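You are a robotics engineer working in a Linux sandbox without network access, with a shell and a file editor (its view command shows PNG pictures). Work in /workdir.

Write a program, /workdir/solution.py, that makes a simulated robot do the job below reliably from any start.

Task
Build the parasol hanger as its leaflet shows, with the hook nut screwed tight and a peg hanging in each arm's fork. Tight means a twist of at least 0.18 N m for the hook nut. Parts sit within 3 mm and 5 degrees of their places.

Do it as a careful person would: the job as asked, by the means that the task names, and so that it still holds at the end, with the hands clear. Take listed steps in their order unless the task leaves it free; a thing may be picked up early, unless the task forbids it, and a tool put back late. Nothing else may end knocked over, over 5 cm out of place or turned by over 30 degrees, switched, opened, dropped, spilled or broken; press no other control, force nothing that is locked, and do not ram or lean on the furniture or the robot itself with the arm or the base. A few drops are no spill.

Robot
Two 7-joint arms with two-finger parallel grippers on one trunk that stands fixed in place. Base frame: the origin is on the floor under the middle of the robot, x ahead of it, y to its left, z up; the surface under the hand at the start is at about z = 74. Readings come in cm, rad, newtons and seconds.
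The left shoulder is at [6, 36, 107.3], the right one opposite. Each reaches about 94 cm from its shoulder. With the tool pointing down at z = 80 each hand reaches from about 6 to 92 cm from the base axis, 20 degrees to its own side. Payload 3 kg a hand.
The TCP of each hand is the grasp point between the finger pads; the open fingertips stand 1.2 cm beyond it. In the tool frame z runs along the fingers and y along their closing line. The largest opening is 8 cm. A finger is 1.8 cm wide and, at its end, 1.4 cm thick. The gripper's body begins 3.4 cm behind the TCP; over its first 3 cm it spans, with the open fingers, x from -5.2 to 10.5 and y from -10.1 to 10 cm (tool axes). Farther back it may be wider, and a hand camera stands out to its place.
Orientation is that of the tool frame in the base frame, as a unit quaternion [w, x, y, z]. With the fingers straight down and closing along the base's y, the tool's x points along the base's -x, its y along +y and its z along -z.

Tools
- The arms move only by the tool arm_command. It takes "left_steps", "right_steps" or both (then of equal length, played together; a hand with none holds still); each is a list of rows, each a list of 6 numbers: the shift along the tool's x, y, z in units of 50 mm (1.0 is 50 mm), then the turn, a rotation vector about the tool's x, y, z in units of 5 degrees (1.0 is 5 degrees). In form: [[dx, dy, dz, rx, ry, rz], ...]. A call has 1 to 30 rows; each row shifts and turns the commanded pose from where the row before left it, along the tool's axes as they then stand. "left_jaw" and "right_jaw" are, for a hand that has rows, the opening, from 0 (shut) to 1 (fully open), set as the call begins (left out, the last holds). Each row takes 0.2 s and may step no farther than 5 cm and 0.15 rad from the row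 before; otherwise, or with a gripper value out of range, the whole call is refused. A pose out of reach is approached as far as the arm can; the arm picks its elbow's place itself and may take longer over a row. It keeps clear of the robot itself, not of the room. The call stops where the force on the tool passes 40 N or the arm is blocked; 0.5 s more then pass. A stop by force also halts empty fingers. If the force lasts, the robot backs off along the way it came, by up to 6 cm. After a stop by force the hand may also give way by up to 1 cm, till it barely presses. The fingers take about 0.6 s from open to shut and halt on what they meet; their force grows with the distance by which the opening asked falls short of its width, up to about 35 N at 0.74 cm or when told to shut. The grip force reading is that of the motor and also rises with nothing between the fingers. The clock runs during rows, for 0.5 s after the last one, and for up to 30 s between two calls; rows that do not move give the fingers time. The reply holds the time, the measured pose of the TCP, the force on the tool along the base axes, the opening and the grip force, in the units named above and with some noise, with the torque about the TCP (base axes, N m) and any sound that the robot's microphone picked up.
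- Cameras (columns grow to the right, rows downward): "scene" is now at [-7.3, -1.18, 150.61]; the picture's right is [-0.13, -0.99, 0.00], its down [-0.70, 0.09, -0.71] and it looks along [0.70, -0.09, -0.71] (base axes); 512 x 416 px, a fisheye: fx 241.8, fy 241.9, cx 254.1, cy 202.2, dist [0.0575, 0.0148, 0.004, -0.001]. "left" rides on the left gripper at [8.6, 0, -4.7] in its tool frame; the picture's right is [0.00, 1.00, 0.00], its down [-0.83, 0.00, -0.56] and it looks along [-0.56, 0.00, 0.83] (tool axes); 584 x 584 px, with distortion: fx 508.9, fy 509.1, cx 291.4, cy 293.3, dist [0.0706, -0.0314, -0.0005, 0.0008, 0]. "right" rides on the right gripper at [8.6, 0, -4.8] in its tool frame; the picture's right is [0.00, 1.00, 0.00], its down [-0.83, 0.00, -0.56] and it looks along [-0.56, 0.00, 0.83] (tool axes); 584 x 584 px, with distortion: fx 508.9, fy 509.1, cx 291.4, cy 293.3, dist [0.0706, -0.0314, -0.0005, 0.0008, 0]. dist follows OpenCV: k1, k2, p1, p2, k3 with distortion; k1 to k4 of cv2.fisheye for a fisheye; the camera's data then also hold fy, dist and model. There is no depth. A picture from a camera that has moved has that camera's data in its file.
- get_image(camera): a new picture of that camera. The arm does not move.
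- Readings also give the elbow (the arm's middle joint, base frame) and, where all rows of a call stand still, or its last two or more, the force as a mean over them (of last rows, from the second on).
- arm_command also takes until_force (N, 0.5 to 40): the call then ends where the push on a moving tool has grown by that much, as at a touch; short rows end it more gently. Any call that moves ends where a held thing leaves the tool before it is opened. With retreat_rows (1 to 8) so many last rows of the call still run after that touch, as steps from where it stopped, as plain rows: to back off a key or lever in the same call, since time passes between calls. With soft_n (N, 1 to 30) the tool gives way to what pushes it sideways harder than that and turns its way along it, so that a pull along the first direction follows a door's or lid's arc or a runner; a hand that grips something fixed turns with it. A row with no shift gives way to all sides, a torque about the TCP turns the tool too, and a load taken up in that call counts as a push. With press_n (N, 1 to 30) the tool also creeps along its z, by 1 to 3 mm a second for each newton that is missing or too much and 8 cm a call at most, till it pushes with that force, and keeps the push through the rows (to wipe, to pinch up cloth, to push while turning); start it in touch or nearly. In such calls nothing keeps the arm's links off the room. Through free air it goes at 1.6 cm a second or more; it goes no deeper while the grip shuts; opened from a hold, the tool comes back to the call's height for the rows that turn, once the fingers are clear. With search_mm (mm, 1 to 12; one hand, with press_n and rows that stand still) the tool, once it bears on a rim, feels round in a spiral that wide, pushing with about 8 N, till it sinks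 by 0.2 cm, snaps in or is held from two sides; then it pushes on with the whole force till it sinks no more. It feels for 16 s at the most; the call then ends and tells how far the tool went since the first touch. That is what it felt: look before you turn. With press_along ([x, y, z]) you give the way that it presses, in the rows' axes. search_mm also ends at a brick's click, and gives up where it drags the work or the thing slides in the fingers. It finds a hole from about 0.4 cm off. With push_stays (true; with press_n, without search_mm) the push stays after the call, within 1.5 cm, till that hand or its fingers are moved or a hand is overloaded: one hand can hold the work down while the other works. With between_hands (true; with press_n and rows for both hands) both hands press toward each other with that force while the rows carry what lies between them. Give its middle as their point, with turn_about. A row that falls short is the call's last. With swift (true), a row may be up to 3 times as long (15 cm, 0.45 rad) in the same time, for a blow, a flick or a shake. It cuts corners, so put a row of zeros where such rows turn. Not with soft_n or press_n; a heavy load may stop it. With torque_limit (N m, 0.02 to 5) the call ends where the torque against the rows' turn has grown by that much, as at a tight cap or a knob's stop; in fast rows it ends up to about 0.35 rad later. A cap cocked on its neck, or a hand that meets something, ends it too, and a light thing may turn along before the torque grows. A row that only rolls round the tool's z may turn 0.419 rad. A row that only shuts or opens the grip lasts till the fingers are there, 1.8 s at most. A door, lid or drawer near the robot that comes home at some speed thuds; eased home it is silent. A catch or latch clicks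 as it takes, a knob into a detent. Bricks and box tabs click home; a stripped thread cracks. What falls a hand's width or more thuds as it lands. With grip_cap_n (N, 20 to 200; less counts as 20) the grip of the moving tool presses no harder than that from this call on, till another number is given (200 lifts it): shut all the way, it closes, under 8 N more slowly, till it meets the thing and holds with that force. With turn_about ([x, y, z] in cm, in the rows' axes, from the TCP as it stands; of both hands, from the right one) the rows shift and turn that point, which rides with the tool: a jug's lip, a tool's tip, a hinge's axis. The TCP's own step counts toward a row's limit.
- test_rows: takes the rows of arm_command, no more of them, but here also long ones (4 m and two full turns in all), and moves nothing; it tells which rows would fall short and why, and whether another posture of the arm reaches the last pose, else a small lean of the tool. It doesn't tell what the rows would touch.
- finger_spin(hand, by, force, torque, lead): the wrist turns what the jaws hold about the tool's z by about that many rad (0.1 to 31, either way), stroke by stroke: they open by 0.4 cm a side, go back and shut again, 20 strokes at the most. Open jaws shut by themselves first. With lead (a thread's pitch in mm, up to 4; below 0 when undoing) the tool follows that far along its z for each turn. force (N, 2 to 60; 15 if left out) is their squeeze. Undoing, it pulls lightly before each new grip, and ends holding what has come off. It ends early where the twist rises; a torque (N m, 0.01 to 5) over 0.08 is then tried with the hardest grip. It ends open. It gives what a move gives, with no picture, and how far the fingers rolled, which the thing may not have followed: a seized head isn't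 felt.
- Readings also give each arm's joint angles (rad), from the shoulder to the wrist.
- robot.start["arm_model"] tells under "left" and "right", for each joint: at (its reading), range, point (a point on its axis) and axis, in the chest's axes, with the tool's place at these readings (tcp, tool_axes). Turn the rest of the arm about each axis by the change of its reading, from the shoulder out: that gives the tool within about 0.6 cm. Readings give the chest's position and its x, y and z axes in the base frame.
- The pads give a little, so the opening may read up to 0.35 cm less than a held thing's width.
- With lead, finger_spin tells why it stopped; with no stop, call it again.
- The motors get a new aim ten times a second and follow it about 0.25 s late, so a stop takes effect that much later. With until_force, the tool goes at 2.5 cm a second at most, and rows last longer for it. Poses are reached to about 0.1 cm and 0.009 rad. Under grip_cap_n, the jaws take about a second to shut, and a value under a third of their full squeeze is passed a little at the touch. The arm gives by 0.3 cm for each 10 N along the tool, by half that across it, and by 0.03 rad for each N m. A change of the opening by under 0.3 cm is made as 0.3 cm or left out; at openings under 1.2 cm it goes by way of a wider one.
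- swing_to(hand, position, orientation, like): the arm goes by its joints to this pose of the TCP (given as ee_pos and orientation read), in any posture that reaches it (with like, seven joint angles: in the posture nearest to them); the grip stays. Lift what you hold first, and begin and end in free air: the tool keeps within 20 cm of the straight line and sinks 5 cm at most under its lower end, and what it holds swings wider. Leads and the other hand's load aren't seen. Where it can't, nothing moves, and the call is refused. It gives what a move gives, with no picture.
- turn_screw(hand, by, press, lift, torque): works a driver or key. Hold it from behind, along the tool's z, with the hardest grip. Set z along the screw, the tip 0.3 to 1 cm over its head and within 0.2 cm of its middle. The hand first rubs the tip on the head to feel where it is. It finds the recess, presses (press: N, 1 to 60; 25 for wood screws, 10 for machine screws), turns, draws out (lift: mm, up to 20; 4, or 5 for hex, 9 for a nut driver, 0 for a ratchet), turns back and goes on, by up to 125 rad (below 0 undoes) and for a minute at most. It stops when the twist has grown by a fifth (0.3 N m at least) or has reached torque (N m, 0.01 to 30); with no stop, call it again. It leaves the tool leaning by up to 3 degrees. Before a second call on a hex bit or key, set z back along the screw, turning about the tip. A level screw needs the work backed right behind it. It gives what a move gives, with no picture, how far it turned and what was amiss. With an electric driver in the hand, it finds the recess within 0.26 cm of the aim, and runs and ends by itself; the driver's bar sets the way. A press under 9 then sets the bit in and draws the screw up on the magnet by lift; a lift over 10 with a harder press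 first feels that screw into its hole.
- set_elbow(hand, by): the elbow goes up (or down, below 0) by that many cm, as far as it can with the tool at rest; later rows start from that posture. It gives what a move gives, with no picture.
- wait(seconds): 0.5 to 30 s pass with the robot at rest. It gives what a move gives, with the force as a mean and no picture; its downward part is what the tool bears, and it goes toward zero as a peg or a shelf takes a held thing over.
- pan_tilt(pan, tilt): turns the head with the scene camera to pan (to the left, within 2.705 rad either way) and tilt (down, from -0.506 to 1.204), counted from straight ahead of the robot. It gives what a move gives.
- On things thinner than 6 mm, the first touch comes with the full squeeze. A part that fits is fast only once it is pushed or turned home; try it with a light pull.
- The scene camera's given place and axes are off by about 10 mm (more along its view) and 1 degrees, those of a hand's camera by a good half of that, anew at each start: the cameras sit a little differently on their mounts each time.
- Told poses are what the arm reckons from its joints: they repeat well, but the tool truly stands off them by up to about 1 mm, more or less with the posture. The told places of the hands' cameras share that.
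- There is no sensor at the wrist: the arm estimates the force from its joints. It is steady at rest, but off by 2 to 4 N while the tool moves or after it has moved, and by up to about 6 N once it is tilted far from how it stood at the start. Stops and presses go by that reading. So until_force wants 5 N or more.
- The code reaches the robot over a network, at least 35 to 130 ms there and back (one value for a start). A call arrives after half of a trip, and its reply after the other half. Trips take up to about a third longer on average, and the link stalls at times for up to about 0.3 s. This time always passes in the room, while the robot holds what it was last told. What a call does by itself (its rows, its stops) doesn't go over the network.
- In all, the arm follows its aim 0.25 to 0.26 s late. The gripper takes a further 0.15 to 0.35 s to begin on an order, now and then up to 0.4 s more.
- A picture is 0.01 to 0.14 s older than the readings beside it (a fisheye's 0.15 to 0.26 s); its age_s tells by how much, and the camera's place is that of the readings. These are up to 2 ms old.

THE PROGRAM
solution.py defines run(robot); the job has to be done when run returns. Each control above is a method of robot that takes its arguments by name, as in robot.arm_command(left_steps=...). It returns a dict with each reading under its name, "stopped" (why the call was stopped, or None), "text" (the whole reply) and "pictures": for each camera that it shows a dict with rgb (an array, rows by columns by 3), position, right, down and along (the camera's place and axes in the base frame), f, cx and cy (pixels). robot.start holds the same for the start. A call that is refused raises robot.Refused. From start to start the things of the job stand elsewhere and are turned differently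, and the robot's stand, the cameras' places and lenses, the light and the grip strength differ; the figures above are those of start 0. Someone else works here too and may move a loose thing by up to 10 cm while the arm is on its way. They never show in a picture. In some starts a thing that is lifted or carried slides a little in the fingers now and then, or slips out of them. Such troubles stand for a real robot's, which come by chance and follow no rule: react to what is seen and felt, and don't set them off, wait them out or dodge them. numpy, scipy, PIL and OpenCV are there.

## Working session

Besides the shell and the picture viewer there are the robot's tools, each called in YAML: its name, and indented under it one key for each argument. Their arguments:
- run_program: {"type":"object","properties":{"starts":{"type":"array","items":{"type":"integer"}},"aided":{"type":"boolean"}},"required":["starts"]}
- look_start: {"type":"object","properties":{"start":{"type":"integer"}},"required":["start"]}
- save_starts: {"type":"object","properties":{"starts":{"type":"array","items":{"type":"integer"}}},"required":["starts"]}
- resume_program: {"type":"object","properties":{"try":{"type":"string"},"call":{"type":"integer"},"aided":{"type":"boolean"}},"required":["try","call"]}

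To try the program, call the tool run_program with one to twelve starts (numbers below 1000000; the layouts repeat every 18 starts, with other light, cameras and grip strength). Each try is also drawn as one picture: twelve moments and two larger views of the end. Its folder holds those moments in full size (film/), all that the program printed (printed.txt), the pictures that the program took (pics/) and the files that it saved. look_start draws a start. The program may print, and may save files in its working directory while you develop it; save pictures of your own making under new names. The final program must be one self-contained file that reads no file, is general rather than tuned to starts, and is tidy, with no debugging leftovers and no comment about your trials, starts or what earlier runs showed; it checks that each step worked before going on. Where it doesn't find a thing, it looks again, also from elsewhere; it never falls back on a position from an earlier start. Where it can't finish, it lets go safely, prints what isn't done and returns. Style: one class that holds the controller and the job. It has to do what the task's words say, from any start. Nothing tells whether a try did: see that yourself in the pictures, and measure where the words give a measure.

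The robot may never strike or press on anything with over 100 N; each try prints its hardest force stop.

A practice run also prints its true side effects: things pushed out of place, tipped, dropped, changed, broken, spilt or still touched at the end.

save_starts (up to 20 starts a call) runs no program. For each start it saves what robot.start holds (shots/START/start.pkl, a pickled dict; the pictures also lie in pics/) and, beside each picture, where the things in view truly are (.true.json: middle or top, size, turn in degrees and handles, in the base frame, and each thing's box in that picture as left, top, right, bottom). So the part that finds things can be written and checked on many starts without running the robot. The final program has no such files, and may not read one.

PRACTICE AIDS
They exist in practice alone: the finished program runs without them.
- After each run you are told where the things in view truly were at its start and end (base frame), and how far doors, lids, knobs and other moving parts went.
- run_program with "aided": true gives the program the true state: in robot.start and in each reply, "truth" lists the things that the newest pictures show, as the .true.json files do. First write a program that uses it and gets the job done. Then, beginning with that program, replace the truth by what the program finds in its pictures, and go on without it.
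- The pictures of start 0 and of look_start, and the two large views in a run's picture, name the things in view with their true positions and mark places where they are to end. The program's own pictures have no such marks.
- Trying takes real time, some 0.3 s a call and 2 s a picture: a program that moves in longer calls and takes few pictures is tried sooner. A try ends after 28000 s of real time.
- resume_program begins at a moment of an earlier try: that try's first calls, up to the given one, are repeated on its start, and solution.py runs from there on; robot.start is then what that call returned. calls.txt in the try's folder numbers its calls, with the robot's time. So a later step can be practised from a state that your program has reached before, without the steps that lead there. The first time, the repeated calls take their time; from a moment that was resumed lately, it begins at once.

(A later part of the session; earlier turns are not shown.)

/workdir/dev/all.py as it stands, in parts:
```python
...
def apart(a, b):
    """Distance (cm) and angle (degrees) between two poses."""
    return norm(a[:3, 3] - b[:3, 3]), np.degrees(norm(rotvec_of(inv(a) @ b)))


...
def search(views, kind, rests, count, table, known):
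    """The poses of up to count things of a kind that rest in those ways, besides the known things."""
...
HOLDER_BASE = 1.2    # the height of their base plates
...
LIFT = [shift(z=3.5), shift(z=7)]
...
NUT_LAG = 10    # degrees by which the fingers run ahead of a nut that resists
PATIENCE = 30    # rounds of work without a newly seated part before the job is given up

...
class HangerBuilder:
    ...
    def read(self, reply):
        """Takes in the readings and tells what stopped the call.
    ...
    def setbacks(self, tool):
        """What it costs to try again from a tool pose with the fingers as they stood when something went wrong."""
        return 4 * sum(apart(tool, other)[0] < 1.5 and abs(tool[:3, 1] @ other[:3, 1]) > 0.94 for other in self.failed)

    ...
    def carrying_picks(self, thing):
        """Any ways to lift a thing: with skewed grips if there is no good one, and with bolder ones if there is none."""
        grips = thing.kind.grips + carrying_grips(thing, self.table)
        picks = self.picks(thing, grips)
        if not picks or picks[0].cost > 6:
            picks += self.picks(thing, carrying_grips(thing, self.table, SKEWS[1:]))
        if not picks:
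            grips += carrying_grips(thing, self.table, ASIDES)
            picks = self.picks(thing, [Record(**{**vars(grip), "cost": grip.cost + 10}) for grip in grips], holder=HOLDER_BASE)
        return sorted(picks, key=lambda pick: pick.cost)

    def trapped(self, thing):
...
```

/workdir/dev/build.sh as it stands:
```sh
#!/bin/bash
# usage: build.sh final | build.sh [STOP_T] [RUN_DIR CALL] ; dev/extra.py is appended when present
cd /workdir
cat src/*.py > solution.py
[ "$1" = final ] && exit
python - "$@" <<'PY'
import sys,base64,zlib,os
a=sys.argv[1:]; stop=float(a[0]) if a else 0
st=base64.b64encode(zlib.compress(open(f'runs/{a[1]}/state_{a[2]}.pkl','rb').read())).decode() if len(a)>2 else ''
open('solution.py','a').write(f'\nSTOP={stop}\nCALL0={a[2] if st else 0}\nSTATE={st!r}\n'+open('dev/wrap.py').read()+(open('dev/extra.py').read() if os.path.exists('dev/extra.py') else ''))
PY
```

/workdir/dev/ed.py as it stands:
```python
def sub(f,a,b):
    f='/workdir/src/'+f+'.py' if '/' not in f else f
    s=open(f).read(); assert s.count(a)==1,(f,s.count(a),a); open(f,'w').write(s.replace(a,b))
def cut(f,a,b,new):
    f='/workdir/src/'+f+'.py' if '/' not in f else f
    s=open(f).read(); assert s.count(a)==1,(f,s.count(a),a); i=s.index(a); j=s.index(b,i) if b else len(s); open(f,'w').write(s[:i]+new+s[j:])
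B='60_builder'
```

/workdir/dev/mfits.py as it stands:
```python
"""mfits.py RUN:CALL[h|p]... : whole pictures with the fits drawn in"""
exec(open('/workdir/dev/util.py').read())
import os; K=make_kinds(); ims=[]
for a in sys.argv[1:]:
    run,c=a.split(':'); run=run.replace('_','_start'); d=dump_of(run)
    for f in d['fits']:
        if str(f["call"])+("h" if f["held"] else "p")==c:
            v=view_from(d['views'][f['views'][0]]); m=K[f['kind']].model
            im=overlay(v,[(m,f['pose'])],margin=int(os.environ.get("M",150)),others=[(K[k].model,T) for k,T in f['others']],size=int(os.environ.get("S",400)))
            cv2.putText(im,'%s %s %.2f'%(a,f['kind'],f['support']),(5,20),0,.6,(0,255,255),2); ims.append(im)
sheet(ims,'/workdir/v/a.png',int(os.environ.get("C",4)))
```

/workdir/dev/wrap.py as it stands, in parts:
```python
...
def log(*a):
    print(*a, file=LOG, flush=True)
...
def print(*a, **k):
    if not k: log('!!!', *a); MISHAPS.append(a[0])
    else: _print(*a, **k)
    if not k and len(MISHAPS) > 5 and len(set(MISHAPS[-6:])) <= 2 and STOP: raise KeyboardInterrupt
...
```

```bash
cd /workdir; cp -r src dev/src_024; cat > /tmp/e.py <<'E'
exec(open('/workdir/dev/ed.py').read())
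sub(B,'''        """Any ways to lift a thing: with skewed grips if there is no good one, and with bolder ones if there is none."""
''','''        """Any ways to lift a thing: with skewed grips if there is no good one, and with bolder ones if there is none.

        Grips that have failed again and again are left out while there are others.
        """
''')
sub(B,'''holder=HOLDER_BASE)
        return sorted(picks, key=lambda pick: pick.cost)''','''holder=HOLDER_BASE)
        counts = [self.setbacks(LIFT[-1] @ thing.pose @ pick.grip.entry) for pick in picks]
        return sorted(compress(picks, np.less_equal(counts, min(counts, default=0) + SETBACK)), key=lambda pick: pick.cost)''')
sub(B,'return 4 * sum(apart(tool, other)','return SETBACK * sum(apart(tool, other)')
sub(B,'PATIENCE = 30 ','SETBACK = 4    # what each earlier failure adds to the cost of a plan\nPATIENCE = 30 ')
E
python /tmp/e.py; cat > dev/snags.py <<'E'
"""snags.py RUN... : for each insert, the number of line-ups"""
import sys,re
for run in sys.argv[1:]:
    out=[];cur=None
    for l in open(f'/workdir/runs/{run}/log.txt',errors='ignore'):
        if l.startswith('> insert'): cur=[None,0,0]; out.append(cur)
        elif l.startswith(('> put_aside','> add','> survey','> settle')):
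            cur=None
            if l.startswith('> settle'): out.append(['settle',0,0])
        elif cur is not None:
            m=re.search(r'= measure_load (\w+)',l)
            if m: cur[0]=m[1]
            if '= line_up' in l: cur[1]+=1
            if 'search_mm' in l: cur[2]+=1
    print(run,' '.join(f"{(k or '?')[0]}{n}{'f'*f}" for k,n,f in out))
E
python dev/snags.py 024_start{38,39,40,42,43,44,46,48} 020_start{18,35}
```

```text
024_start38 p1 h1 a1 a1 a1 a1 a1 a1 a1
024_start39 p1 h1 a1 a1 a1 a1 a1 a1 a1 a1 d1 n1 p1 p1 p1 p1 s0 p1 p1 p1 p1
024_start40 p1 h1 a1 a1 a1 a1 a1 a1 a1 a1 ?0 d1 n1 p1 p1 p1 p1 p1 p1 p1 p1
024_start42 p1 h1 a1 a1 s0 a1 a1 a1 a1 a1 a1 d1 n1 p1 p1 ?0 p0 p1 p1 p2 p1 p1 p1
024_start43 p1f h1 a1 a1 a1 a1 a1 a1 a1 a2 a2 d1 n1 p1 p1 p1 p1 p1 p1 p1 p1
024_start44 p1 h1 a1 a1 a1 a1 a1 a1 a1 a1 d1 n1 p1 p1 p1 p1 s0 p1 p1 p1 p1
024_start46 p1 h1 a1 a1 a2 a1 a1 a1 a1 a2 d1 n1 p1 p1 p1 p1 p1 p1 p1 p1
024_start48 a2 h1 a1 a1 a1 a1 a1 a1 a1 a1 d1 n1 p1 p1 p1 p1 p1 p1 p1 p1
020_start18 p1 h1 a1 a1 a1 a1 a1f a1 s0 a1 a1 d1 n1 p0 p1 p1 p1 p1 p1 p1 p1 p1
020_start35 p1 h1 a1 a1 a1 a1f a1 a1 a1f a1 d1 n1f s0 p1 p1 p1 p1 p1 p1 p1 p1
```

```bash
cd /workdir; ls dev/extra.py 2>/dev/null; dev/build.sh 5000; python -c "import ast;ast.parse(open('solution.py').read())"
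```

```text
(no output)
```

run_program:
  starts: [55,56,59,63,65,67,68,69]
  aided: true

```text
start 55: the program ran to its end; ended at 2874 s after 1645 calls; force stops 0; side effects: pa hook on the floor; picture: runs/025_start55/film.png
truly, at the start (base frame, cm): parasol post middle [73.3, 24.9, 83.1], turned 79.0 degrees; parasol hub middle [81.8, 16.9, 75.2], turned -166.0 degrees; locking disc middle [79.6, 7.3, 74.4], turned -29.0 degrees; parasol arm middle [64.3, 34.9, 75.3], turned -5.0 degrees; hanging peg middle [70.0, -13.4, 78.6], turned -75.0 degrees; parasol arm middle [38.9, 28.3, 75.4], turned 166.0 degrees; hanging peg middle [71.0, -17.5, 78.6], turned -75.0 degrees; parasol arm middle [63.8, 48.2, 75.1], turned 56.0 degrees; hanging peg middle [72.1, -21.6, 78.6], turned -75.0 degrees; parasol arm middle [45.5, 13.6, 75.1], turned 23.0 degrees; hanging peg middle [73.1, -25.6, 78.6], turned -75.0 degrees; parasol arm middle [54.7, -16.8, 75.9], turned -102.0 degrees; hanging peg middle [74.2, -12.3, 78.6], turned -75.0 degrees; parasol arm middle [44.0, 5.9, 75.1], turned -175.0 degrees; hanging peg middle [75.3, -16.4, 78.6], turned -75.0 degrees; parasol arm middle [61.8, -8.3, 75.9], turned 94.0 degrees
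truly, at the end (base frame, cm): parasol post middle [66.0, 11.0, 84.3], turned 180.0 degrees; parasol hub middle [66.0, 11.0, 90.2], turned 1.0 degrees; locking disc middle [65.9, 11.0, 91.9], turned 104.0 degrees; parasol arm middle [72.2, 5.1, 90.4], turned -44.0 degrees; hanging peg middle [70.0, -13.4, 78.6], turned -75.0 degrees; parasol arm middle [57.5, 10.9, 90.3], turned -179.0 degrees; hanging peg middle [71.0, -17.5, 78.6], turned -75.0 degrees; parasol arm middle [60.1, 4.8, 90.4], turned -134.0 degrees; hanging peg middle [72.1, -21.6, 78.6], turned -75.0 degrees; parasol arm middle [59.8, 17.0, 90.4], turned 136.0 degrees; hanging peg middle [73.1, -25.6, 78.6], turned -75.0 degrees; hanging peg middle [74.2, -12.3, 78.6], turned -75.0 degrees; parasol arm middle [72.0, 17.2, 90.4], turned 46.0 degrees; hanging peg middle [75.3, -16.4, 78.6], turned -75.0 degrees; parasol arm middle [66.2, 2.4, 90.3], turned -89.0 degrees; hanging peg middle [76.3, -20.4, 78.6], turned -75.0 degrees

start 56: the program ran to its end; ended at 2295 s after 1233 calls; force stops 0; side effects: none; picture: runs/025_start56/film.png
truly, at the start (base frame, cm): parasol post middle [74.3, 32.9, 83.9], turned 103.0 degrees; parasol hub middle [84.2, 28.6, 75.2], turned -103.0 degrees; locking disc middle [73.4, 16.9, 74.4], turned -179.0 degrees; parasol arm middle [39.0, 22.2, 75.1], turned 13.0 degrees; hanging peg middle [73.6, -15.7, 78.6], turned -97.0 degrees; parasol arm middle [38.8, 7.1, 75.1], turned 150.0 degrees; hanging peg middle [73.1, -19.9, 78.6], turned -97.0 degrees; parasol arm middle [75.8, 8.5, 74.7], turned -113.0 degrees; hanging peg middle [72.6, -24.1, 78.6], turned -97.0 degrees; parasol arm middle [62.1, 31.2, 75.1], turned -79.0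 degrees; hanging peg middle [72.1, -28.2, 78.6], turned -97.0 degrees; parasol arm middle [38.7, -1.3, 75.1], turned -7.0 degrees; hanging peg middle [77.9, -16.2, 78.6], turned -97.0 degrees; parasol arm middle [40.3, -25.5, 74.7], turned -114.0 degrees; hanging peg middle [77.4, -20.4, 78.6], turned -97.0 degrees; parasol arm middle [54.1, -24.0, 75.9], turned -84.0 degrees
truly, at the end (base frame, cm): parasol post middle [61.0, 1.0, 84.3], turned -180.0 degrees; parasol hub middle [61.0, 1.0, 90.2], turned -2.0 degrees; locking disc middle [61.0, 1.1, 91.8], turned -9.0 degrees; parasol arm middle [61.4, 9.6, 90.5], turned 87.0 degrees; hanging peg middle [70.8, -9.3, 88.9], turned -47.0 degrees; parasol arm middle [60.7, -7.6, 90.5], turned -92.0 degrees; hanging peg middle [46.8, 1.7, 88.9], turned 178.0 degrees; parasol arm middle [66.9, -5.2, 90.5], turned -47.0 degrees; hanging peg middle [50.6, -8.5, 88.9], turned -138.0 degrees; parasol arm middle [54.7, -4.8, 90.5], turned -138.0 degrees; hanging peg middle [60.4, -13.1, 88.9], turned -92.0 degrees; parasol arm middle [52.5, 1.4, 90.5], turned 178.0 degrees; hanging peg middle [75.4, 0.8, 88.9], turned 179.0 degrees; parasol arm middle [55.2, 7.3, 90.5], turned 133.0 degrees; hanging peg middle [71.7, 10.7, 88.9], turned -138.0 degrees; parasol arm middle [69.6, 0.9, 90.5], turned -1.0 degrees

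start 59: the program ran to its end; ended at 1928 s after 1083 calls; force stops 0; side effects: none; picture: runs/025_start59/film.png
truly, at the start (base frame, cm): parasol post middle [86.9, 26.3, 83.1], turned -11.0 degrees; parasol hub middle [49.0, 33.0, 75.2], turned 171.0 degrees; locking disc middle [69.6, 16.0, 74.4], turned -137.0 degrees; parasol arm middle [28.9, 11.2, 75.1], turned -134.0 degrees; hanging peg middle [71.5, -24.7, 78.6], turned -94.0 degrees; parasol arm middle [49.5, -2.6, 75.1], turned 84.0 degrees; hanging peg middle [71.2, -28.9, 78.6], turned -94.0 degrees; parasol arm middle [70.6, 9.3, 75.1], turned 2.0 degrees; hanging peg middle [70.9, -33.1, 78.6], turned -94.0 degrees; parasol arm middle [43.7, -7.5, 75.1], turned 81.0 degrees; hanging peg middle [70.7, -37.3, 78.6], turned -94.0 degrees; parasol arm middle [38.9, -37.3, 75.1], turned -137.0 degrees; hanging peg middle [75.8, -25.0, 78.6], turned -94.0 degrees; parasol arm middle [39.5, -20.8, 75.1], turned 24.0 degrees; hanging peg middle [75.6, -29.2, 78.6], turned -94.0 degrees; parasol arm middle [71.8, -5.5, 75.1], turned 90.0 degrees
truly, at the end (base frame, cm): parasol hub middle [61.0, -3.9, 90.2], turned -91.0 degrees; locking disc middle [61.0, -3.9, 91.8], turned -56.0 degrees; parasol arm middle [55.2, 2.4, 90.5], turned 133.0 degrees; hanging peg middle [71.0, -14.0, 88.9], turned -46.0 degrees; parasol arm middle [60.9, -12.5, 90.5], turned -91.0 degrees; hanging peg middle [50.6, -13.6, 88.9], turned -137.0 degrees; parasol arm middle [67.3, 2.0, 90.5], turned 43.0 degrees; hanging peg middle [71.5, 5.9, 88.8], turned 44.0 degrees; parasol arm middle [67.1, -10.0, 90.5], turned -46.0 degrees; hanging peg middle [46.9, -3.8, 88.9], turned 0.0 degrees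; parasol arm middle [54.8, -9.8, 90.5], turned -137.0 degrees; hanging peg middle [60.7, -18.1, 88.9], turned -92.0 degrees; parasol arm middle [69.6, -4.1, 90.5], turned -1.0 degrees; hanging peg middle [61.5, 10.2, 88.8], turned -91.0 degrees; parasol arm middle [61.3, 4.7, 90.5], turned 88.0 degrees; hanging peg middle [75.3, -4.2, 88.9], turned -2.0 degrees

start 63: the program ran to its end; ended at 1732 s after 964 calls; force stops 0; side effects: none; picture: runs/025_start63/film.png
truly, at the start (base frame, cm): parasol post middle [80.7, 28.2, 83.1], turned -111.0 degrees; parasol hub middle [70.9, 23.6, 75.2], turned 33.0 degrees; locking disc middle [88.0, 37.7, 74.4], turned -145.0 degrees; parasol arm middle [60.6, 35.5, 75.9], turned 176.0 degrees; hanging peg middle [72.4, -9.5, 78.6], turned -80.0 degrees; parasol arm middle [61.4, 42.2, 75.1], turned -176.0 degrees; hanging peg middle [73.1, -13.6, 78.6], turned -80.0 degrees; parasol arm middle [80.4, 5.4, 75.1], turned -94.0 degrees; hanging peg middle [73.8, -17.8, 78.6], turned -80.0 degrees; parasol arm middle [36.2, 34.0, 75.1], turned 118.0 degrees; hanging peg middle [74.5, -21.9, 78.6], turned -80.0 degrees; parasol arm middle [52.8, -23.5, 75.9], turned -85.0 degrees; hanging peg middle [76.7, -8.7, 78.6], turned -80.0 degrees; parasol arm middle [44.4, 15.5, 75.1], turned 162.0 degrees; hanging peg middle [77.4, -12.9, 78.6], turned -80.0 degrees; parasol arm middle [76.6, 9.8, 75.1], turned -92.0 degrees
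truly, at the end (base frame, cm): parasol post middle [66.0, 6.0, 84.3], turned 0.0 degrees; parasol hub middle [66.0, 6.0, 90.2], turned 0.0 degrees; locking disc middle [66.0, 5.9, 91.8], turned -7.0 degrees; parasol arm middle [74.6, 5.9, 90.5], turned -1.0 degrees; hanging peg middle [76.1, -4.1, 88.8], turned 134.0 degrees; parasol arm middle [57.5, 6.1, 90.5], turned 179.0 degrees; hanging peg middle [56.0, -4.0, 88.9], turned -135.0 degrees; parasol arm middle [66.0, -2.6, 90.5], turned -91.0 degrees; hanging peg middle [51.8, 6.2, 88.9], turned 179.0 degrees; parasol arm middle [66.2, 14.5, 90.5], turned 89.0 degrees; hanging peg middle [56.2, 16.1, 88.9], turned 135.0 degrees; parasol arm middle [72.2, 11.9, 90.5], turned 44.0 degrees; hanging peg middle [80.5, 5.8, 88.9], turned 0.0 degrees; parasol arm middle [60.0, 12.1, 90.5], turned 134.0 degrees; hanging peg middle [76.3, 16.0, 88.8], turned -136.0 degrees; parasol arm middle [59.9, -0.1, 90.5], turned -136.0 degrees

start 65: the program ran to its end; ended at 1433 s after 790 calls; force stops 0; side effects: none; picture: runs/025_start65/film.png
truly, at the start (base frame, cm): parasol post middle [75.6, 17.5, 83.1], turned 82.0 degrees; parasol hub middle [41.4, 25.8, 75.2], turned -109.0 degrees; locking disc middle [74.4, -6.1, 74.4], turned -6.0 degrees; parasol arm middle [67.3, 25.0, 75.4], turned 18.0 degrees; hanging peg middle [72.1, -20.8, 78.6], turned -95.0 degrees; parasol arm middle [75.4, 5.9, 75.1], turned -65.0 degrees; hanging peg middle [71.8, -25.0, 78.6], turned -95.0 degrees; parasol arm middle [58.4, 40.6, 75.4], turned 67.0 degrees; hanging peg middle [71.4, -29.1, 78.6], turned -95.0 degrees; parasol arm middle [40.0, 6.2, 75.1], turned -55.0 degrees; hanging peg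 middle [71.0, -33.3, 78.6], turned -95.0 degrees; parasol arm middle [48.0, -20.0, 75.9], turned 76.0 degrees; hanging peg middle [76.5, -21.1, 78.6], turned -95.0 degrees; parasol arm middle [57.3, -32.1, 75.9], turned -37.0 degrees; hanging peg middle [76.1, -25.3, 78.6], turned -95.0 degrees; parasol arm middle [60.8, -10.6, 75.1], turned -10.0 degrees
truly, at the end (base frame, cm): parasol post middle [61.0, 1.0, 84.3], turned 89.0 degrees; parasol hub middle [61.0, 1.0, 90.2], turned 88.0 degrees; locking disc middle [61.0, 1.0, 91.8], turned 169.0 degrees; parasol arm middle [67.4, 6.7, 90.5], turned 42.0 degrees; hanging peg middle [61.7, 15.4, 88.9], turned -93.0 degrees; parasol arm middle [52.4, 1.4, 90.5], turned 177.0 degrees; hanging peg middle [46.8, 1.7, 88.9], turned 177.0 degrees; parasol arm middle [60.6, -7.6, 90.5], turned -93.0 degrees; hanging peg middle [51.4, 11.4, 88.9], turned 132.0 degrees; parasol arm middle [69.6, 0.5, 90.5], turned -4.0 degrees; hanging peg middle [75.2, 0.2, 88.9], turned -3.0 degrees; parasol arm middle [61.4, 9.6, 90.5], turned 87.0 degrees; hanging peg middle [70.6, -9.5, 88.9], turned -48.0 degrees; parasol arm middle [66.8, -5.4, 90.5], turned -48.0 degrees; hanging peg middle [50.6, -8.6, 88.9], turned -138.0 degrees; parasol arm middle [54.6, -4.8, 90.5], turned -138.0 degrees

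start 67: the program ran to its end; ended at 2040 s after 1079 calls; force stops 0; side effects: none; picture: runs/025_start67/film.png
truly, at the start (base frame, cm): parasol post middle [81.2, 3.1, 83.1], turned -178.0 degrees; parasol hub middle [65.3, 28.8, 75.2], turned 5.0 degrees; locking disc middle [91.5, 24.0, 74.4], turned -138.0 degrees; parasol arm middle [52.2, 3.6, 75.1], turned -176.0 degrees; hanging peg middle [77.6, -28.6, 78.6], turned -80.0 degrees; parasol arm middle [78.7, 13.3, 75.1], turned 10.0 degrees; hanging peg middle [78.3, -32.8, 78.6], turned -80.0 degrees; parasol arm middle [65.3, 15.1, 75.9], turned 90.0 degrees; hanging peg middle [79.0, -36.9, 78.6], turned -80.0 degrees; parasol arm middle [53.2, -8.7, 75.1], turned 9.0 degrees; hanging peg middle [79.7, -41.0, 78.6], turned -80.0 degrees; parasol arm middle [59.4, -35.7, 75.9], turned 89.0 degrees; hanging peg middle [81.9, -27.9, 78.6], turned -80.0 degrees; parasol arm middle [40.4, -24.5, 75.1], turned 105.0 degrees; hanging peg middle [82.6, -32.0, 78.6], turned -80.0 degrees; parasol arm middle [67.7, -33.8, 75.9], turned -132.0 degrees
truly, at the end (base frame, cm): parasol post middle [71.0, -9.0, 84.3], turned 180.0 degrees; parasol hub middle [71.0, -9.1, 90.2], turned -179.0 degrees; locking disc middle [71.0, -9.1, 91.8], turned -175.0 degrees; parasol arm middle [64.9, -15.1, 90.5], turned -135.0 degrees; hanging peg middle [70.9, 5.2, 88.9], turned -89.0 degrees; parasol arm middle [70.9, -17.6, 90.5], turned -90.0 degrees; hanging peg middle [85.1, -9.4, 88.9], turned 180.0 degrees; parasol arm middle [79.6, -9.2, 90.5], turned -1.0 degrees; hanging peg middle [60.9, 0.8, 88.9], turned -44.0 degrees; parasol arm middle [77.1, -15.1, 90.5], turned -45.0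 degrees; hanging peg middle [60.9, -19.1, 88.9], turned 46.0 degrees; parasol arm middle [70.9, -0.5, 90.5], turned 90.0 degrees; hanging peg middle [81.0, -19.0, 88.9], turned -45.0 degrees; parasol arm middle [62.4, -9.1, 90.5], turned -179.0 degrees; hanging peg middle [70.8, -23.2, 88.9], turned -90.0 degrees; parasol arm middle [64.9, -3.0, 90.5], turned 135.0 degrees

start 68: the program ran to its end; ended at 1568 s after 894 calls; force stops 0; side effects: none; picture: runs/025_start68/film.png
truly, at the start (base frame, cm): parasol post middle [70.4, 7.7, 83.1], turned 153.0 degrees; parasol hub middle [46.0, 1.3, 75.2], turned -1.0 degrees; locking disc middle [73.9, -4.6, 74.4], turned -9.0 degrees; parasol arm middle [39.6, 28.4, 75.1], turned 29.0 degrees; hanging peg middle [69.5, -20.2, 78.6], turned -108.0 degrees; parasol arm middle [33.3, 7.1, 75.1], turned -144.0 degrees; hanging peg middle [68.1, -24.2, 78.6], turned -108.0 degrees; parasol arm middle [49.4, 29.0, 75.8], turned -86.0 degrees; hanging peg middle [66.8, -28.2, 78.6], turned -108.0 degrees; parasol arm middle [58.9, 8.0, 75.1], turned -177.0 degrees; hanging peg middle [65.5, -32.2, 78.6], turned -108.0 degrees; parasol arm middle [35.1, -8.6, 75.1], turned 170.0 degrees; hanging peg middle [73.6, -21.6, 78.6], turned -108.0 degrees; parasol arm middle [38.4, -23.6, 75.1], turned 119.0 degrees; hanging peg middle [72.3, -25.6, 78.6], turned -108.0 degrees; parasol arm middle [55.1, -25.7, 75.9], turned -95.0 degrees
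truly, at the end (base frame, cm): parasol post middle [61.0, -4.0, 84.3], turned 0.0 degrees; parasol hub middle [61.0, -4.1, 90.2], turned -90.0 degrees; locking disc middle [61.0, -4.1, 91.8], turned -24.0 degrees; parasol arm middle [69.6, -4.2, 90.5], turned -1.0 degrees; hanging peg middle [71.1, -14.2, 88.9], turned -46.0 degrees; parasol arm middle [52.4, -4.0, 90.5], turned -180.0 degrees; hanging peg middle [60.8, -18.4, 88.9], turned 89.0 degrees; parasol arm middle [60.9, -12.6, 90.5], turned -91.0 degrees; hanging peg middle [46.9, -4.1, 88.9], turned -2.0 degrees; parasol arm middle [67.2, 1.9, 90.5], turned 44.0 degrees; hanging peg middle [50.9, -14.0, 88.9], turned -135.0 degrees; parasol arm middle [54.9, -10.1, 90.5], turned -135.0 degrees; hanging peg middle [61.4, 10.0, 88.9], turned 89.0 degrees; parasol arm middle [55.0, 2.1, 90.5], turned 134.0 degrees; hanging peg middle [75.2, -4.3, 88.9], turned 179.0 degrees; parasol arm middle [61.2, 4.5, 90.5], turned 88.0 degrees

start 69: the program ran to its end; ended at 2393 s after 1225 calls; force stops 0; side effects: none; picture: runs/025_start69/film.png
truly, at the start (base frame, cm): parasol post middle [65.9, 26.5, 83.1], turned -136.0 degrees; parasol hub middle [84.2, 30.5, 75.2], turned -42.0 degrees; locking disc middle [44.2, 4.3, 74.4], turned -83.0 degrees; parasol arm middle [47.5, 31.4, 75.9], turned 86.0 degrees; hanging peg middle [71.8, -8.1, 78.6], turned -85.0 degrees; parasol arm middle [57.2, 18.1, 75.1], turned -5.0 degrees; hanging peg middle [72.2, -12.3, 78.6], turned -85.0 degrees; parasol arm middle [38.9, 22.9, 75.1], turned 58.0 degrees; hanging peg middle [72.6, -16.5, 78.6], turned -85.0 degrees; parasol arm middle [58.2, 30.7, 75.9], turned 86.0 degrees;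 hanging peg middle [72.9, -20.7, 78.6], turned -85.0 degrees; parasol arm middle [46.3, -32.5, 75.1], turned -161.0 degrees; hanging peg middle [76.2, -7.7, 78.6], turned -85.0 degrees; parasol arm middle [43.9, 11.8, 75.1], turned 179.0 degrees; hanging peg middle [76.6, -11.9, 78.6], turned -85.0 degrees; parasol arm middle [34.4, -7.7, 75.1], turned -119.0 degrees
truly, at the end (base frame, cm): parasol post middle [61.0, 5.9, 84.3], turned 90.0 degrees; parasol hub middle [61.0, 5.9, 90.2], turned 180.0 degrees; locking disc middle [60.9, 5.9, 91.8], turned -122.0 degrees; parasol arm middle [61.0, 14.5, 90.5], turned 90.0 degrees; hanging peg middle [46.8, 5.9, 88.9], turned -1.0 degrees; parasol arm middle [54.9, 12.0, 90.5], turned 135.0 degrees; hanging peg middle [60.6, -8.2, 88.9], turned -92.0 degrees; parasol arm middle [54.9, -0.1, 90.5], turned -136.0 degrees; hanging peg middle [51.0, 15.9, 88.9], turned 134.0 degrees; parasol arm middle [67.1, 11.9, 90.5], turned 44.0 degrees; hanging peg middle [50.9, -4.1, 88.9], turned -136.0 degrees; parasol arm middle [52.4, 5.9, 90.5], turned 180.0 degrees; hanging peg middle [75.2, 5.7, 88.9], turned 179.0 degrees; parasol arm middle [67.0, -0.2, 90.5], turned -46.0 degrees; hanging peg middle [71.1, -4.2, 88.9], turned -46.0 degrees; parasol arm middle [60.8, -2.6, 90.5], turned -92.0 degrees
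```

```bash
cd /workdir; W=600 dev/ms 025_start{55,56,59,63,65,67,68,69}; python dev/snags.py 025_start{55,56,59,63,65,67,68,69}; grep -a "Not done" runs/025_*/printed.txt
```

```text
== 025_start55
132:nut is not where it was; 334:arm slipped out of the left hand; 625:nut is not where it was; 644:nut is held so that it cannot be put in; 716:nut is not where it was; 787:nut needs another grip than was planned; 799:nut slipped out of the right hand; 866:nut is not where it was; 874:nut slipped out of the right hand; 1645:!!! Not done: 0 of 1 of the part 'nut' known to be home; 1645:!!! Not done: 0 of 8 of the part 'peg' known to be home; END real 2976 cpu 727
== 025_start56
218:hub slipped out of the left hand; 444:arm needs another grip than was planned; 458:arm slipped out of the right hand; 512:arm was missed by the fingers; 1079:peg needs another grip than was planned; END real 2471 cpu 512
== 025_start59
83:nut needs another grip than was planned; 488:arm was missed by the fingers; 617:arm needs another grip than was planned; 763:nut did not stay where it was put; END real 2204 cpu 376
== 025_start63
728:peg needs another grip than was planned; END real 1924 cpu 332
== 025_start65
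END real 1635 cpu 226
== 025_start67
66:arm is not where it was; 196:nut is not where it was; 217:nut did not stay where it was put; 284:arm did not stay where it was put; 379:left hand met something as it drew back; END real 2459 cpu 518
== 025_start68
408:arm is not where it was; END real 1740 cpu 248
== 025_start69
86:arm needs another grip than was planned; 132:arm did not stay where it was put; 305:left arm was stopped on its way; 354:arm did not stay where it was put; 527:arm needs another grip than was planned; END real 2776 cpu 551
025_start55 p1 h1 a1 a1 a1 a1 a1 a1 a1 a1 d1
025_start56 p1 h1 a1 a1 a1 a1 a1 a1 a1 a1 d1 n1 p1 p1 p1 p1 s0 s0 p1 p1 p1 p1
025_start59 p1 h1 a1 a1 a1 a1 a1 a2 a1 a1f d1f n1 s0 p1 p1 p1 p1 p1 p1 p1 p1
025_start63 p1 h1 a1 a1 a1 a1 a1 a1 s0 a1 a1 d1 n1 p1 p1 p1 p1 p1 p1 p1 p1 s0
025_start65 p1 h1 a1 a1 a1 a1 a1 a1 a1 a1 d1 n1 p1 p1 p1 p1 p1 p1 p1 p1
025_start67 p1f h1f a1 a1 a1 s0 a3 a1 a1 a1 a2 d1 n1f s0 p1 p1 p1 p1 p1 p1 p1 p1
025_start68 p1 h1 a1 a1 a1 a1 s0 a1 a1 a1 a1 d1 n1 p1 p1 p1 p1 p1 p1 p1 p1
025_start69 a2 h1 a1 a1 a1 a1 a1 a2 a1 a2 d1 n1f p1 p1 p1 p1 p1 p1 p1 p1
```

```bash
cd /workdir; dev/lg 025_start55 120 133 200 | grep -v 'CHECKP' | tail -12; dev/lg 025_start55 615 645 200 | grep -v 'CHECKP' | cut -c1-200| tail -40; dev/lg 025_start55 680 880 220 | grep -v 'CHECKP\|measure arm' | grep -v '^ #.*jaw.: 1.0'
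```

```text
 #125 240.9 swing l [52.01, -10.01, 88.17] F [2.2, -0.4, -1.1] Tz -0.02 w 2.88 dq 0.02
 = measure_load nut[51.98 -9.55 87.42|-61.6 -5.0 177.2] -> fit[52.08 -9.48 87.61|-64.8 -4.8 176.5] sup 0.35 n530
> grasp right nut[52.08 -9.48 87.61|-64.8 -4.8 176.5] grip[0.00 0.00 6.65|180.0 0.0 0.0] [-0.14 -6.34 2.97|0.0 0.0 0.0]
 #128 247.7 r 1 {'right_jaw': 0.3075} [28.04, -49.97, 116.0] F [-0.3, 0.1, 0.4] Tz 0.01 w 2.53 
 #130 251.8 swing r [51.78, -21.85, 93.39] F [-2.6, -2.5, 2.8] Tz -0.21 w 2.53 dq 0.08
 = measure nut[52.05 -9.43 87.54|-64.8 -4.7 176.6] -> fit[51.86 -9.96 87.45|-62.2 -11.8 173.7] sup 0.29 n308
!!! Mishap: the nut is not where it was
> put_aside left
 #617 1069.5 swing r [44.08, -0.03, 88.13] F [-2.7, -2.1, 3.2] Tz -0.05 w 2.86 dq 0.05
 = measure_load nut[44.35 -0.55 87.56|-51.5 -27.7 2.1] -> fit[44.38 -0.15 87.33|-60.8 -27.8 2.2] sup 0.27 n144
> grasp left nut[44.35 -0.55 87.56|-51.5 -27.7 2.1] grip[0.00 0.00 6.65|180.0 0.0 0.0] [-2.23 5.40 3.86|0.0 0.0 0.0]
 #620 1075.0 l 1 {'left_jaw': 0.3075} [28.03, 49.98, 116.0] F [-1.6, 1.4, -0.6] Tz 0.12 w 2.43 
 #623 1080.2 swing l [40.01, 10.02, 95.03] F [3.8, -1.2, -0.5] Tz -0.05 w 2.43 dq 0.02
 = measure nut[44.35 -0.56 87.55|-51.6 -27.7 2.2] -> fit[44.68 -0.02 87.02|-51.7 -30.2 0.7] sup 0.14 n333
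!!! Mishap: the nut is not where it was
> put_aside right
 #629 1088.3 swing l [27.94, 50.04, 116.0] F [1.5, 0.1, -0.2] Tz 0.06 w 2.43 dq 0.00
> set_down right (54)
 #633 1096.5 swing r [36.12, -2.52, 82.94] F [-1.1, -2.1, 0.3] Tz 0.09 w 2.86 dq 0.03
 = measure_load nut[36.95 -2.55 82.87|-99.4 7.7 88.8] -> fit[36.43 -2.61 82.20|-123.0 7.3 87.3] sup 0.55 n144
 #636 1100.1 r 2 [35.95, -2.58, 87.04] F [-1.1, 0.4, -0.6] Tz -0.04 w 2.86 
 #638 1103.0 swing r [52.19, -29.16, 83.83] F [-4.1, -0.9, 1.6] Tz -0.07 w 2.85 dq 0.01
 = measure_load nut[52.19 -29.29 82.93|-99.2 7.8 43.8] -> fit[52.18 -29.41 82.99|-92.2 7.8 45.4] sup 0.45 n141
 #642 1109.2 swing r [30.88, -5.59, 83.76] F [-1.6, -0.8, 1.1] Tz 0.0 w 2.85 dq 0.06
 = measure_load nut[30.82 -6.00 82.90|-99.3 7.9 -1.1] -> fit[30.71 -5.93 82.96|-106.5 7.8 -1.4] sup 0.67 n145
!!! Mishap: the nut is held so that it cannot be put in
> put_aside right
> set_down right (54)
 #694 1185.4 swing r [39.85, -19.19, 117.1] F [1.5, -0.7, 2.3] Tz -0.08 w 7.95 dq 0.02
> take_stock (10)
 STOCK table 74.16 leaflet[87.45 10.89 74.17|-0.0 0.0 0.2] foot[66.06 10.97 74.20|0.2 0.1 -1.5] arm[67.17 11.95 89.48|0.2 -0.1 43.5]* arm[67.58 10.88 89.47|0.2 0.1 -1.5]* hub[66.08 10.92 89.15|-0.2 -0.1 178.5]* post[66.0
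> add nut
 = direct_plan (0) -> None 0.0s
 = passing_plan (50) -> plan(nut[51.16 -29.56 75.92|-101.0 -9.2 38.9] right [0.03 -0.19 0.81|-0.0 79.1 99.0] cost 3.5 ('[0.00 0.00 6.65|180.0 0.0 180.0]', '[44.00 -10.50 87.49|-49.9 -6.9 -5.8]')) 1.5s
> grasp right nut[51.16 -29.56 75.92|-101.0 -9.2 38.9] grip[0.03 -0.19 0.81|-0.0 79.1 99.0] [0.00 0.00 7.00|0.0 0.0 0.0]
 #698 1201.9 r 1 {'right_jaw': np.float64(0.575)} [39.88, -19.23, 117.11] F [1.0, -0.2, 2.4] Tz 0.0 w 4.55 
 #700 1206.8 swing r [50.71, -28.93, 82.93] F [1.2, -0.9, 2.3] Tz 0.04 w 4.55 dq 0.04
 = measure nut[51.16 -29.56 75.92|-101.0 -9.2 38.9] -> fit[51.24 -29.83 75.91|-101.3 -10.3 39.2] sup 0.68 n348
 #703 1209.2 r 1 [50.73, -29.22, 80.2] F [-0.6, -0.6, 1.5] Tz 0.1 w 4.55 
 #704 1211.6 r 9 {'uf': 8} [50.76, -29.17, 75.92] F [-0.4, -0.5, 0.2] Tz 0.18 w 4.55 
 #705 1213.2 r 1 {'right_jaw': 0.0} [50.76, -29.18, 75.91] F [0.2, -0.3, -0.1] Tz 0.15 w 2.9 
 #706 1214.8 r 5 [50.82, -29.15, 82.87] F [0.7, -1.5, -0.1] Tz -0.21 w 2.9 
> hand_over right (12)
 = passing_plan (1) -> plan(nut[51.33 -29.81 82.83|-101.4 -10.3 39.2] right [0.03 -0.19 0.81|-0.0 79.1 99.0] cost 0.0 ('[0.00 0.00 6.65|180.0 0.0 180.0]', '[44.00 -10.50 87.49|-49.9 -6.9 -5.8]')) 1.1s
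 #708 1219.5 swing r [44.04, -9.97, 88.11] F [-3.1, -1.4, 2.8] Tz -0.19 w 2.9 dq 0.08
 = measure_load nut[44.04 -10.50 87.43|-50.2 -6.8 -5.7] -> fit[43.94 -10.46 87.45|-49.9 -6.6 -6.0] sup 0.25 n130
> grasp left nut[44.04 -10.50 87.43|-50.2 -6.8 -5.7] grip[0.00 0.00 6.65|180.0 0.0 180.0] [0.00 5.40 4.45|0.0 0.0 0.0]
 #711 1225.4 l 1 {'left_jaw': 0.3075} [28.0, 50.02, 115.99] F [0.1, 0.2, -0.4] Tz 0.14 w 2.43 
 #713 1229.1 swing l [44.08, 0.04, 100.11] F [1.6, 0.0, 0.8] Tz -0.11 w 2.43 dq 0.01
 #714 1231.4 l 9 {'uf': 10} [44.08, 0.02, 96.1] F [2.8, -0.8, 0.6] Tz -0.08 w 2.43 
 = measure nut[44.05 -10.54 87.53|-50.2 -6.8 -5.7] -> fit[43.91 -10.13 87.65|-48.6 -8.0 -6.1] sup 0.27 n319
!!! Mishap: the nut is not where it was
> put_aside right
 #718 1234.8 l 1 [44.07, 0.06, 100.11] F [0.1, -2.7, -0.7] Tz 0.04 w 2.43 
 #720 1238.2 swing l [27.97, 50.0, 115.98] F [0.8, 0.8, -1.0] Tz 0.05 w 2.43 dq 0.00
> set_down right (54)
 #726 1251.3 swing r [34.39, 10.14, 82.96] F [-1.7, -1.0, -0.3] Tz 0.09 w 2.9 dq 0.02
 = measure_load nut[33.81 10.70 82.90|-101.0 -9.1 -133.1] -> fit[33.76 10.60 82.85|-100.7 -9.0 -132.9] sup 0.81 n134
 = line_up right -> seat[33.75 10.74 75.92|-101.0 -8.8 -133.3] 1.5s
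 #729 1256.4 r 11 {'uf': 8} [34.35, 10.1, 77.54] F [0.2, -1.2, -2.8] Tz 0.1 w 2.9 
 #730 1259.5 r 11 {'uf': 6} [34.43, 10.11, 75.91] F [-0.5, -0.8, -1.1] Tz 0.12 w 2.9 STOP11
> release right [0.00 0.00 7.00|0.0 0.0 0.0]
 #731 1260.7 r 1 {'right_jaw': np.float64(0.575)} [34.43, 10.11, 75.91] F [-0.6, -0.8, -1.2] Tz 0.11 w 4.6 
 #732 1262.0 r 3 [34.38, 10.13, 82.91] F [-1.5, -0.3, 0.4] Tz -0.13 w 4.6 
> confirm nut[33.83 10.70 75.75|-101.1 -8.7 -133.3] 
 = measure nut[33.83 10.70 75.75|-101.1 -8.7 -133.3] -> fit[33.81 10.74 75.91|-101.3 -10.0 -134.4] sup 0.61 n357
> survey
 #738 1267.7 r 1 [34.32, 10.15, 86.88] F [1.5, 0.3, 0.4] Tz 0.04 w 8.0 
 #777 1321.5 swing r [48.91, -17.24, 117.08] F [0.0, 0.5, 0.4] Tz 0.24 w 8.0 dq 0.12
> take_stock (10)
 STOCK table 74.16 leaflet[87.45 10.89 74.17|-0.0 0.0 0.2] foot[66.06 10.95 74.14|0.0 0.1 -0.1] arm[67.14 12.01 89.41|0.1 0.0 44.9]* arm[67.58 10.95 89.41|0.0 0.1 -0.1]* hub[66.08 10.95 89.09|-0.0 -0.1 179.9]* post[66.06
> add nut
 = direct_plan (0) -> None 0.0s
 = passing_plan (91) -> None 1.2s
> restage (91)
 = direct_plan (91) -> None 3.7s
 = passing_plan (91) -> None 1.2s
 = direct_plan (91) -> plan(nut[34.06 10.90 75.85|-97.7 -6.5 -135.7] right [-0.00 -0.86 5.02|-0.0 -82.3 -90.0] cost 1.9 None) 1.1s
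> grasp right nut[34.06 10.90 75.85|-97.7 -6.5 -135.7] grip[-0.00 -0.86 5.02|-0.0 -82.3 -90.0] [0.00 0.00 7.00|0.0 0.0 0.0]
 #781 1344.2 r 1 {'right_jaw': np.float64(0.675)} [48.91, -17.24, 117.08] F [0.2, 0.3, 0.7] Tz 0.15 w 5.4 
 #783 1348.1 swing r [37.63, 7.22, 91.03] F [2.8, -0.5, 1.9] Tz 0.06 w 5.4 dq 0.01
 #784 1349.2 r 2 [37.62, 7.24, 87.02] F [-0.4, 0.1, -1.9] Tz 0.07 w 5.4 
 #785 1351.3 r 8 {'uf': 10} [37.61, 7.23, 82.95] F [-0.5, -1.0, 2.0] Tz 0.03 w 5.4 
 = measure nut[34.06 10.90 75.85|-97.7 -6.5 -135.7] -> fit[33.74 10.74 75.89|-100.5 -10.5 -134.4] sup 0.63 n406
!!! Mishap: the nut needs another grip than was planned
> add nut
 = direct_plan (0) -> None 0.0s
 = passing_plan (45) -> plan(nut[33.74 10.74 75.90|-100.5 -10.5 -134.4] right [0.03 -0.19 0.81|-0.0 79.6 99.0] cost 3.5 ('[0.00 0.00 6.65|180.0 0.0 180.0]', '[36.00 -0.50 87.49|-49.7 -6.9 -5.8]')) 1.2s
> grasp right nut[33.74 10.74 75.90|-100.5 -10.5 -134.4] grip[0.03 -0.19 0.81|-0.0 79.6 99.0] [0.00 0.00 7.00|0.0 0.0 0.0]
 #789 1356.4 r 1 {'right_jaw': np.float64(0.575)} [37.6, 7.23, 82.97] F [-0.6, -1.0, 2.0] Tz 0.04 w 4.6 
 #790 1357.4 r 2 [37.61, 7.17, 90.92] F [-0.7, -1.2, 0.1] Tz -0.13 w 4.6 
 #791 1362.2 swing r [34.35, 10.09, 82.95] F [1.2, 1.0, 0.8] Tz 0.09 w 4.6 dq 0.01
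 = measure nut[33.74 10.74 75.90|-100.5 -10.5 -134.4] -> fit[33.81 10.74 75.93|-101.3 -10.1 -134.4] sup 0.63 n352
 #794 1364.7 r 1 [34.42, 10.11, 80.12] F [-0.5, -1.1, 0.2] Tz 0.19 w 4.6 
 #795 1367.0 r 9 {'uf': 8} [34.42, 10.12, 75.92] F [0.0, 1.2, 0.3] Tz 0.06 w 4.6 
 #796 1368.7 r 1 {'right_jaw': 0.0} [34.43, 10.11, 75.92] F [0.0, 1.1, 0.5] Tz 0.05 w 2.89 
 #797 1370.2 r 5 [34.44, 10.09, 82.94] F [2.1, 0.0, -0.1] Tz -0.05 w 2.89 
> hand_over right (12)
 = passing_plan (1) -> plan(nut[33.86 10.69 82.90|-101.3 -10.2 -134.3] right [0.03 -0.19 0.81|-0.0 79.6 99.0] cost 0.0 ('[0.00 0.00 6.65|180.0 0.0 0.0]', '[52.34 -10.50 95.58|-46.1 -36.7 -7.2]')) 0.8s
 #798 1372.8 swing r [36.94, 7.53, 84.27] F [0.1, 0.7, 0.3] Tz -0.03 w 2.89 dq 0.01
 #799 1374.2 swing r [38.47, 6.09, 85.28] F [-2.1, -0.7, -0.3] Tz 0.02 w 0.04 stopped (right hand): the held thing left the tool; the commanded pose is now the measured one heard: thud stopped (right hand): the held thin
!!! Mishap: the nut slipped out of the right hand
> survey
 #841 1433.4 swing r [44.85, -12.23, 117.11] F [-0.1, -0.4, 3.1] Tz 0.01 w 7.96 dq 0.16
> take_stock (10)
 STOCK table 74.16 leaflet[87.45 10.89 74.17|-0.0 0.0 0.2] foot[66.01 10.98 74.11|-0.0 0.0 -2.3] arm[67.11 12.00 89.38|-0.0 0.0 42.7]* arm[67.51 10.93 89.38|-0.0 0.0 -2.3]* hub[66.01 10.99 89.06|0.0 -0.0 177.7]* post[66.
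> add nut
 = direct_plan (0) -> None 0.0s
 = passing_plan (71) -> plan(nut[36.17 8.20 75.91|-100.6 4.3 -108.6] right [-0.02 -0.20 0.81|0.0 79.4 84.0] cost 3.5 ('[0.00 0.00 6.65|180.0 0.0 180.0]', '[36.00 -0.50 87.49|-50.0 4.6 3.9]')) 1.9s
> grasp right nut[36.17 8.20 75.91|-100.6 4.3 -108.6] grip[-0.02 -0.20 0.81|0.0 79.4 84.0] [0.00 0.00 7.00|0.0 0.0 0.0]
 #845 1461.1 r 1 {'right_jaw': np.float64(0.575)} [44.84, -12.23, 117.1] F [-0.1, -0.7, 3.1] Tz -0.04 w 4.56 
 #847 1464.5 swing r [36.92, 7.95, 83.01] F [0.9, 0.0, 0.1] Tz -0.02 w 4.56 dq 0.01
 = measure nut[36.17 8.20 75.91|-100.6 4.3 -108.6] -> fit[36.09 8.12 75.99|-103.0 -0.4 -108.3] sup 0.62 n351
 #850 1467.0 r 1 [36.88, 7.83, 80.28] F [1.1, 0.9, 0.0] Tz 0.02 w 4.56 
 #851 1469.4 r 9 {'uf': 8} [36.9, 7.85, 76.0] F [0.6, 0.9, 0.0] Tz 0.17 w 4.56 
 #852 1471.0 r 1 {'right_jaw': 0.0} [36.91, 7.85, 76.0] F [0.7, 0.9, 0.0] Tz 0.17 w 2.92 
 #853 1472.5 r 5 [36.85, 7.8, 83.0] F [1.4, -1.3, -1.0] Tz -0.14 w 2.92 
> hand_over right (12)
 = passing_plan (1) -> plan(nut[36.05 8.04 82.99|-103.1 -0.4 -108.3] right [-0.02 -0.20 0.81|0.0 79.4 84.0] cost 0.0 ('[0.00 0.00 6.65|180.0 0.0 180.0]', '[36.00 -0.50 87.49|-50.0 4.6 3.9]')) 0.8s
 #859 1483.0 swing r [35.95, 0.01, 88.17] F [-1.6, -0.4, 1.2] Tz 0.16 w 2.92 dq 0.04
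 = measure_load nut[35.95 -0.48 87.50|-50.0 4.9 3.7] -> fit[35.86 -0.38 87.62|-50.8 5.1 3.4] sup 0.27 n133
> grasp left nut[35.95 -0.48 87.50|-50.0 4.9 3.7] grip[0.00 0.00 6.65|180.0 0.0 180.0] [0.03 5.38 4.48|0.0 0.0 0.0]
 #862 1488.5 l 1 {'left_jaw': 0.3075} [27.98, 50.0, 115.99] F [0.8, 0.1, -0.8] Tz -0.03 w 2.42 
 #864 1492.1 swing l [36.0, 9.98, 96.24] F [4.1, -0.4, 0.7] Tz -0.18 w 2.42 dq 0.02
 = measure nut[35.98 -0.51 87.48|-50.0 4.9 3.7] -> fit[35.90 -0.09 87.70|-49.5 0.5 3.2] sup 0.30 n325
!!! Mishap: the nut is not where it was
> put_aside right
 #869 1498.5 swing l [27.99, 50.01, 116.02] F [1.6, 1.2, 1.1] Tz 0.01 w 2.42 dq 0.01
> set_down right (54)
 #873 1506.4 swing r [34.53, 10.9, 83.8] F [-0.1, -0.7, 2.0] Tz 0.03 w 2.92 dq 0.03
 #874 1508.0 swing r [34.4, 14.19, 83.06] F [-0.5, 0.3, -2.0] Tz 0.05 w 0.0 stopped (right hand): the held thing left the tool; the commanded pose is now the measured one stopped (right hand): the held thing left the too
!!! Mishap: the nut slipped out of the right hand
> survey
```

```bash
cd /workdir; export OMP_NUM_THREADS=1; M=60 S=400 C=4 python dev/mfits.py 025_55:127h 025_55:132p 025_55:619h 025_55:625p 025_55:710h 025_55:716p 025_55:861h 025_55:866p
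```

```text
(no output)
```

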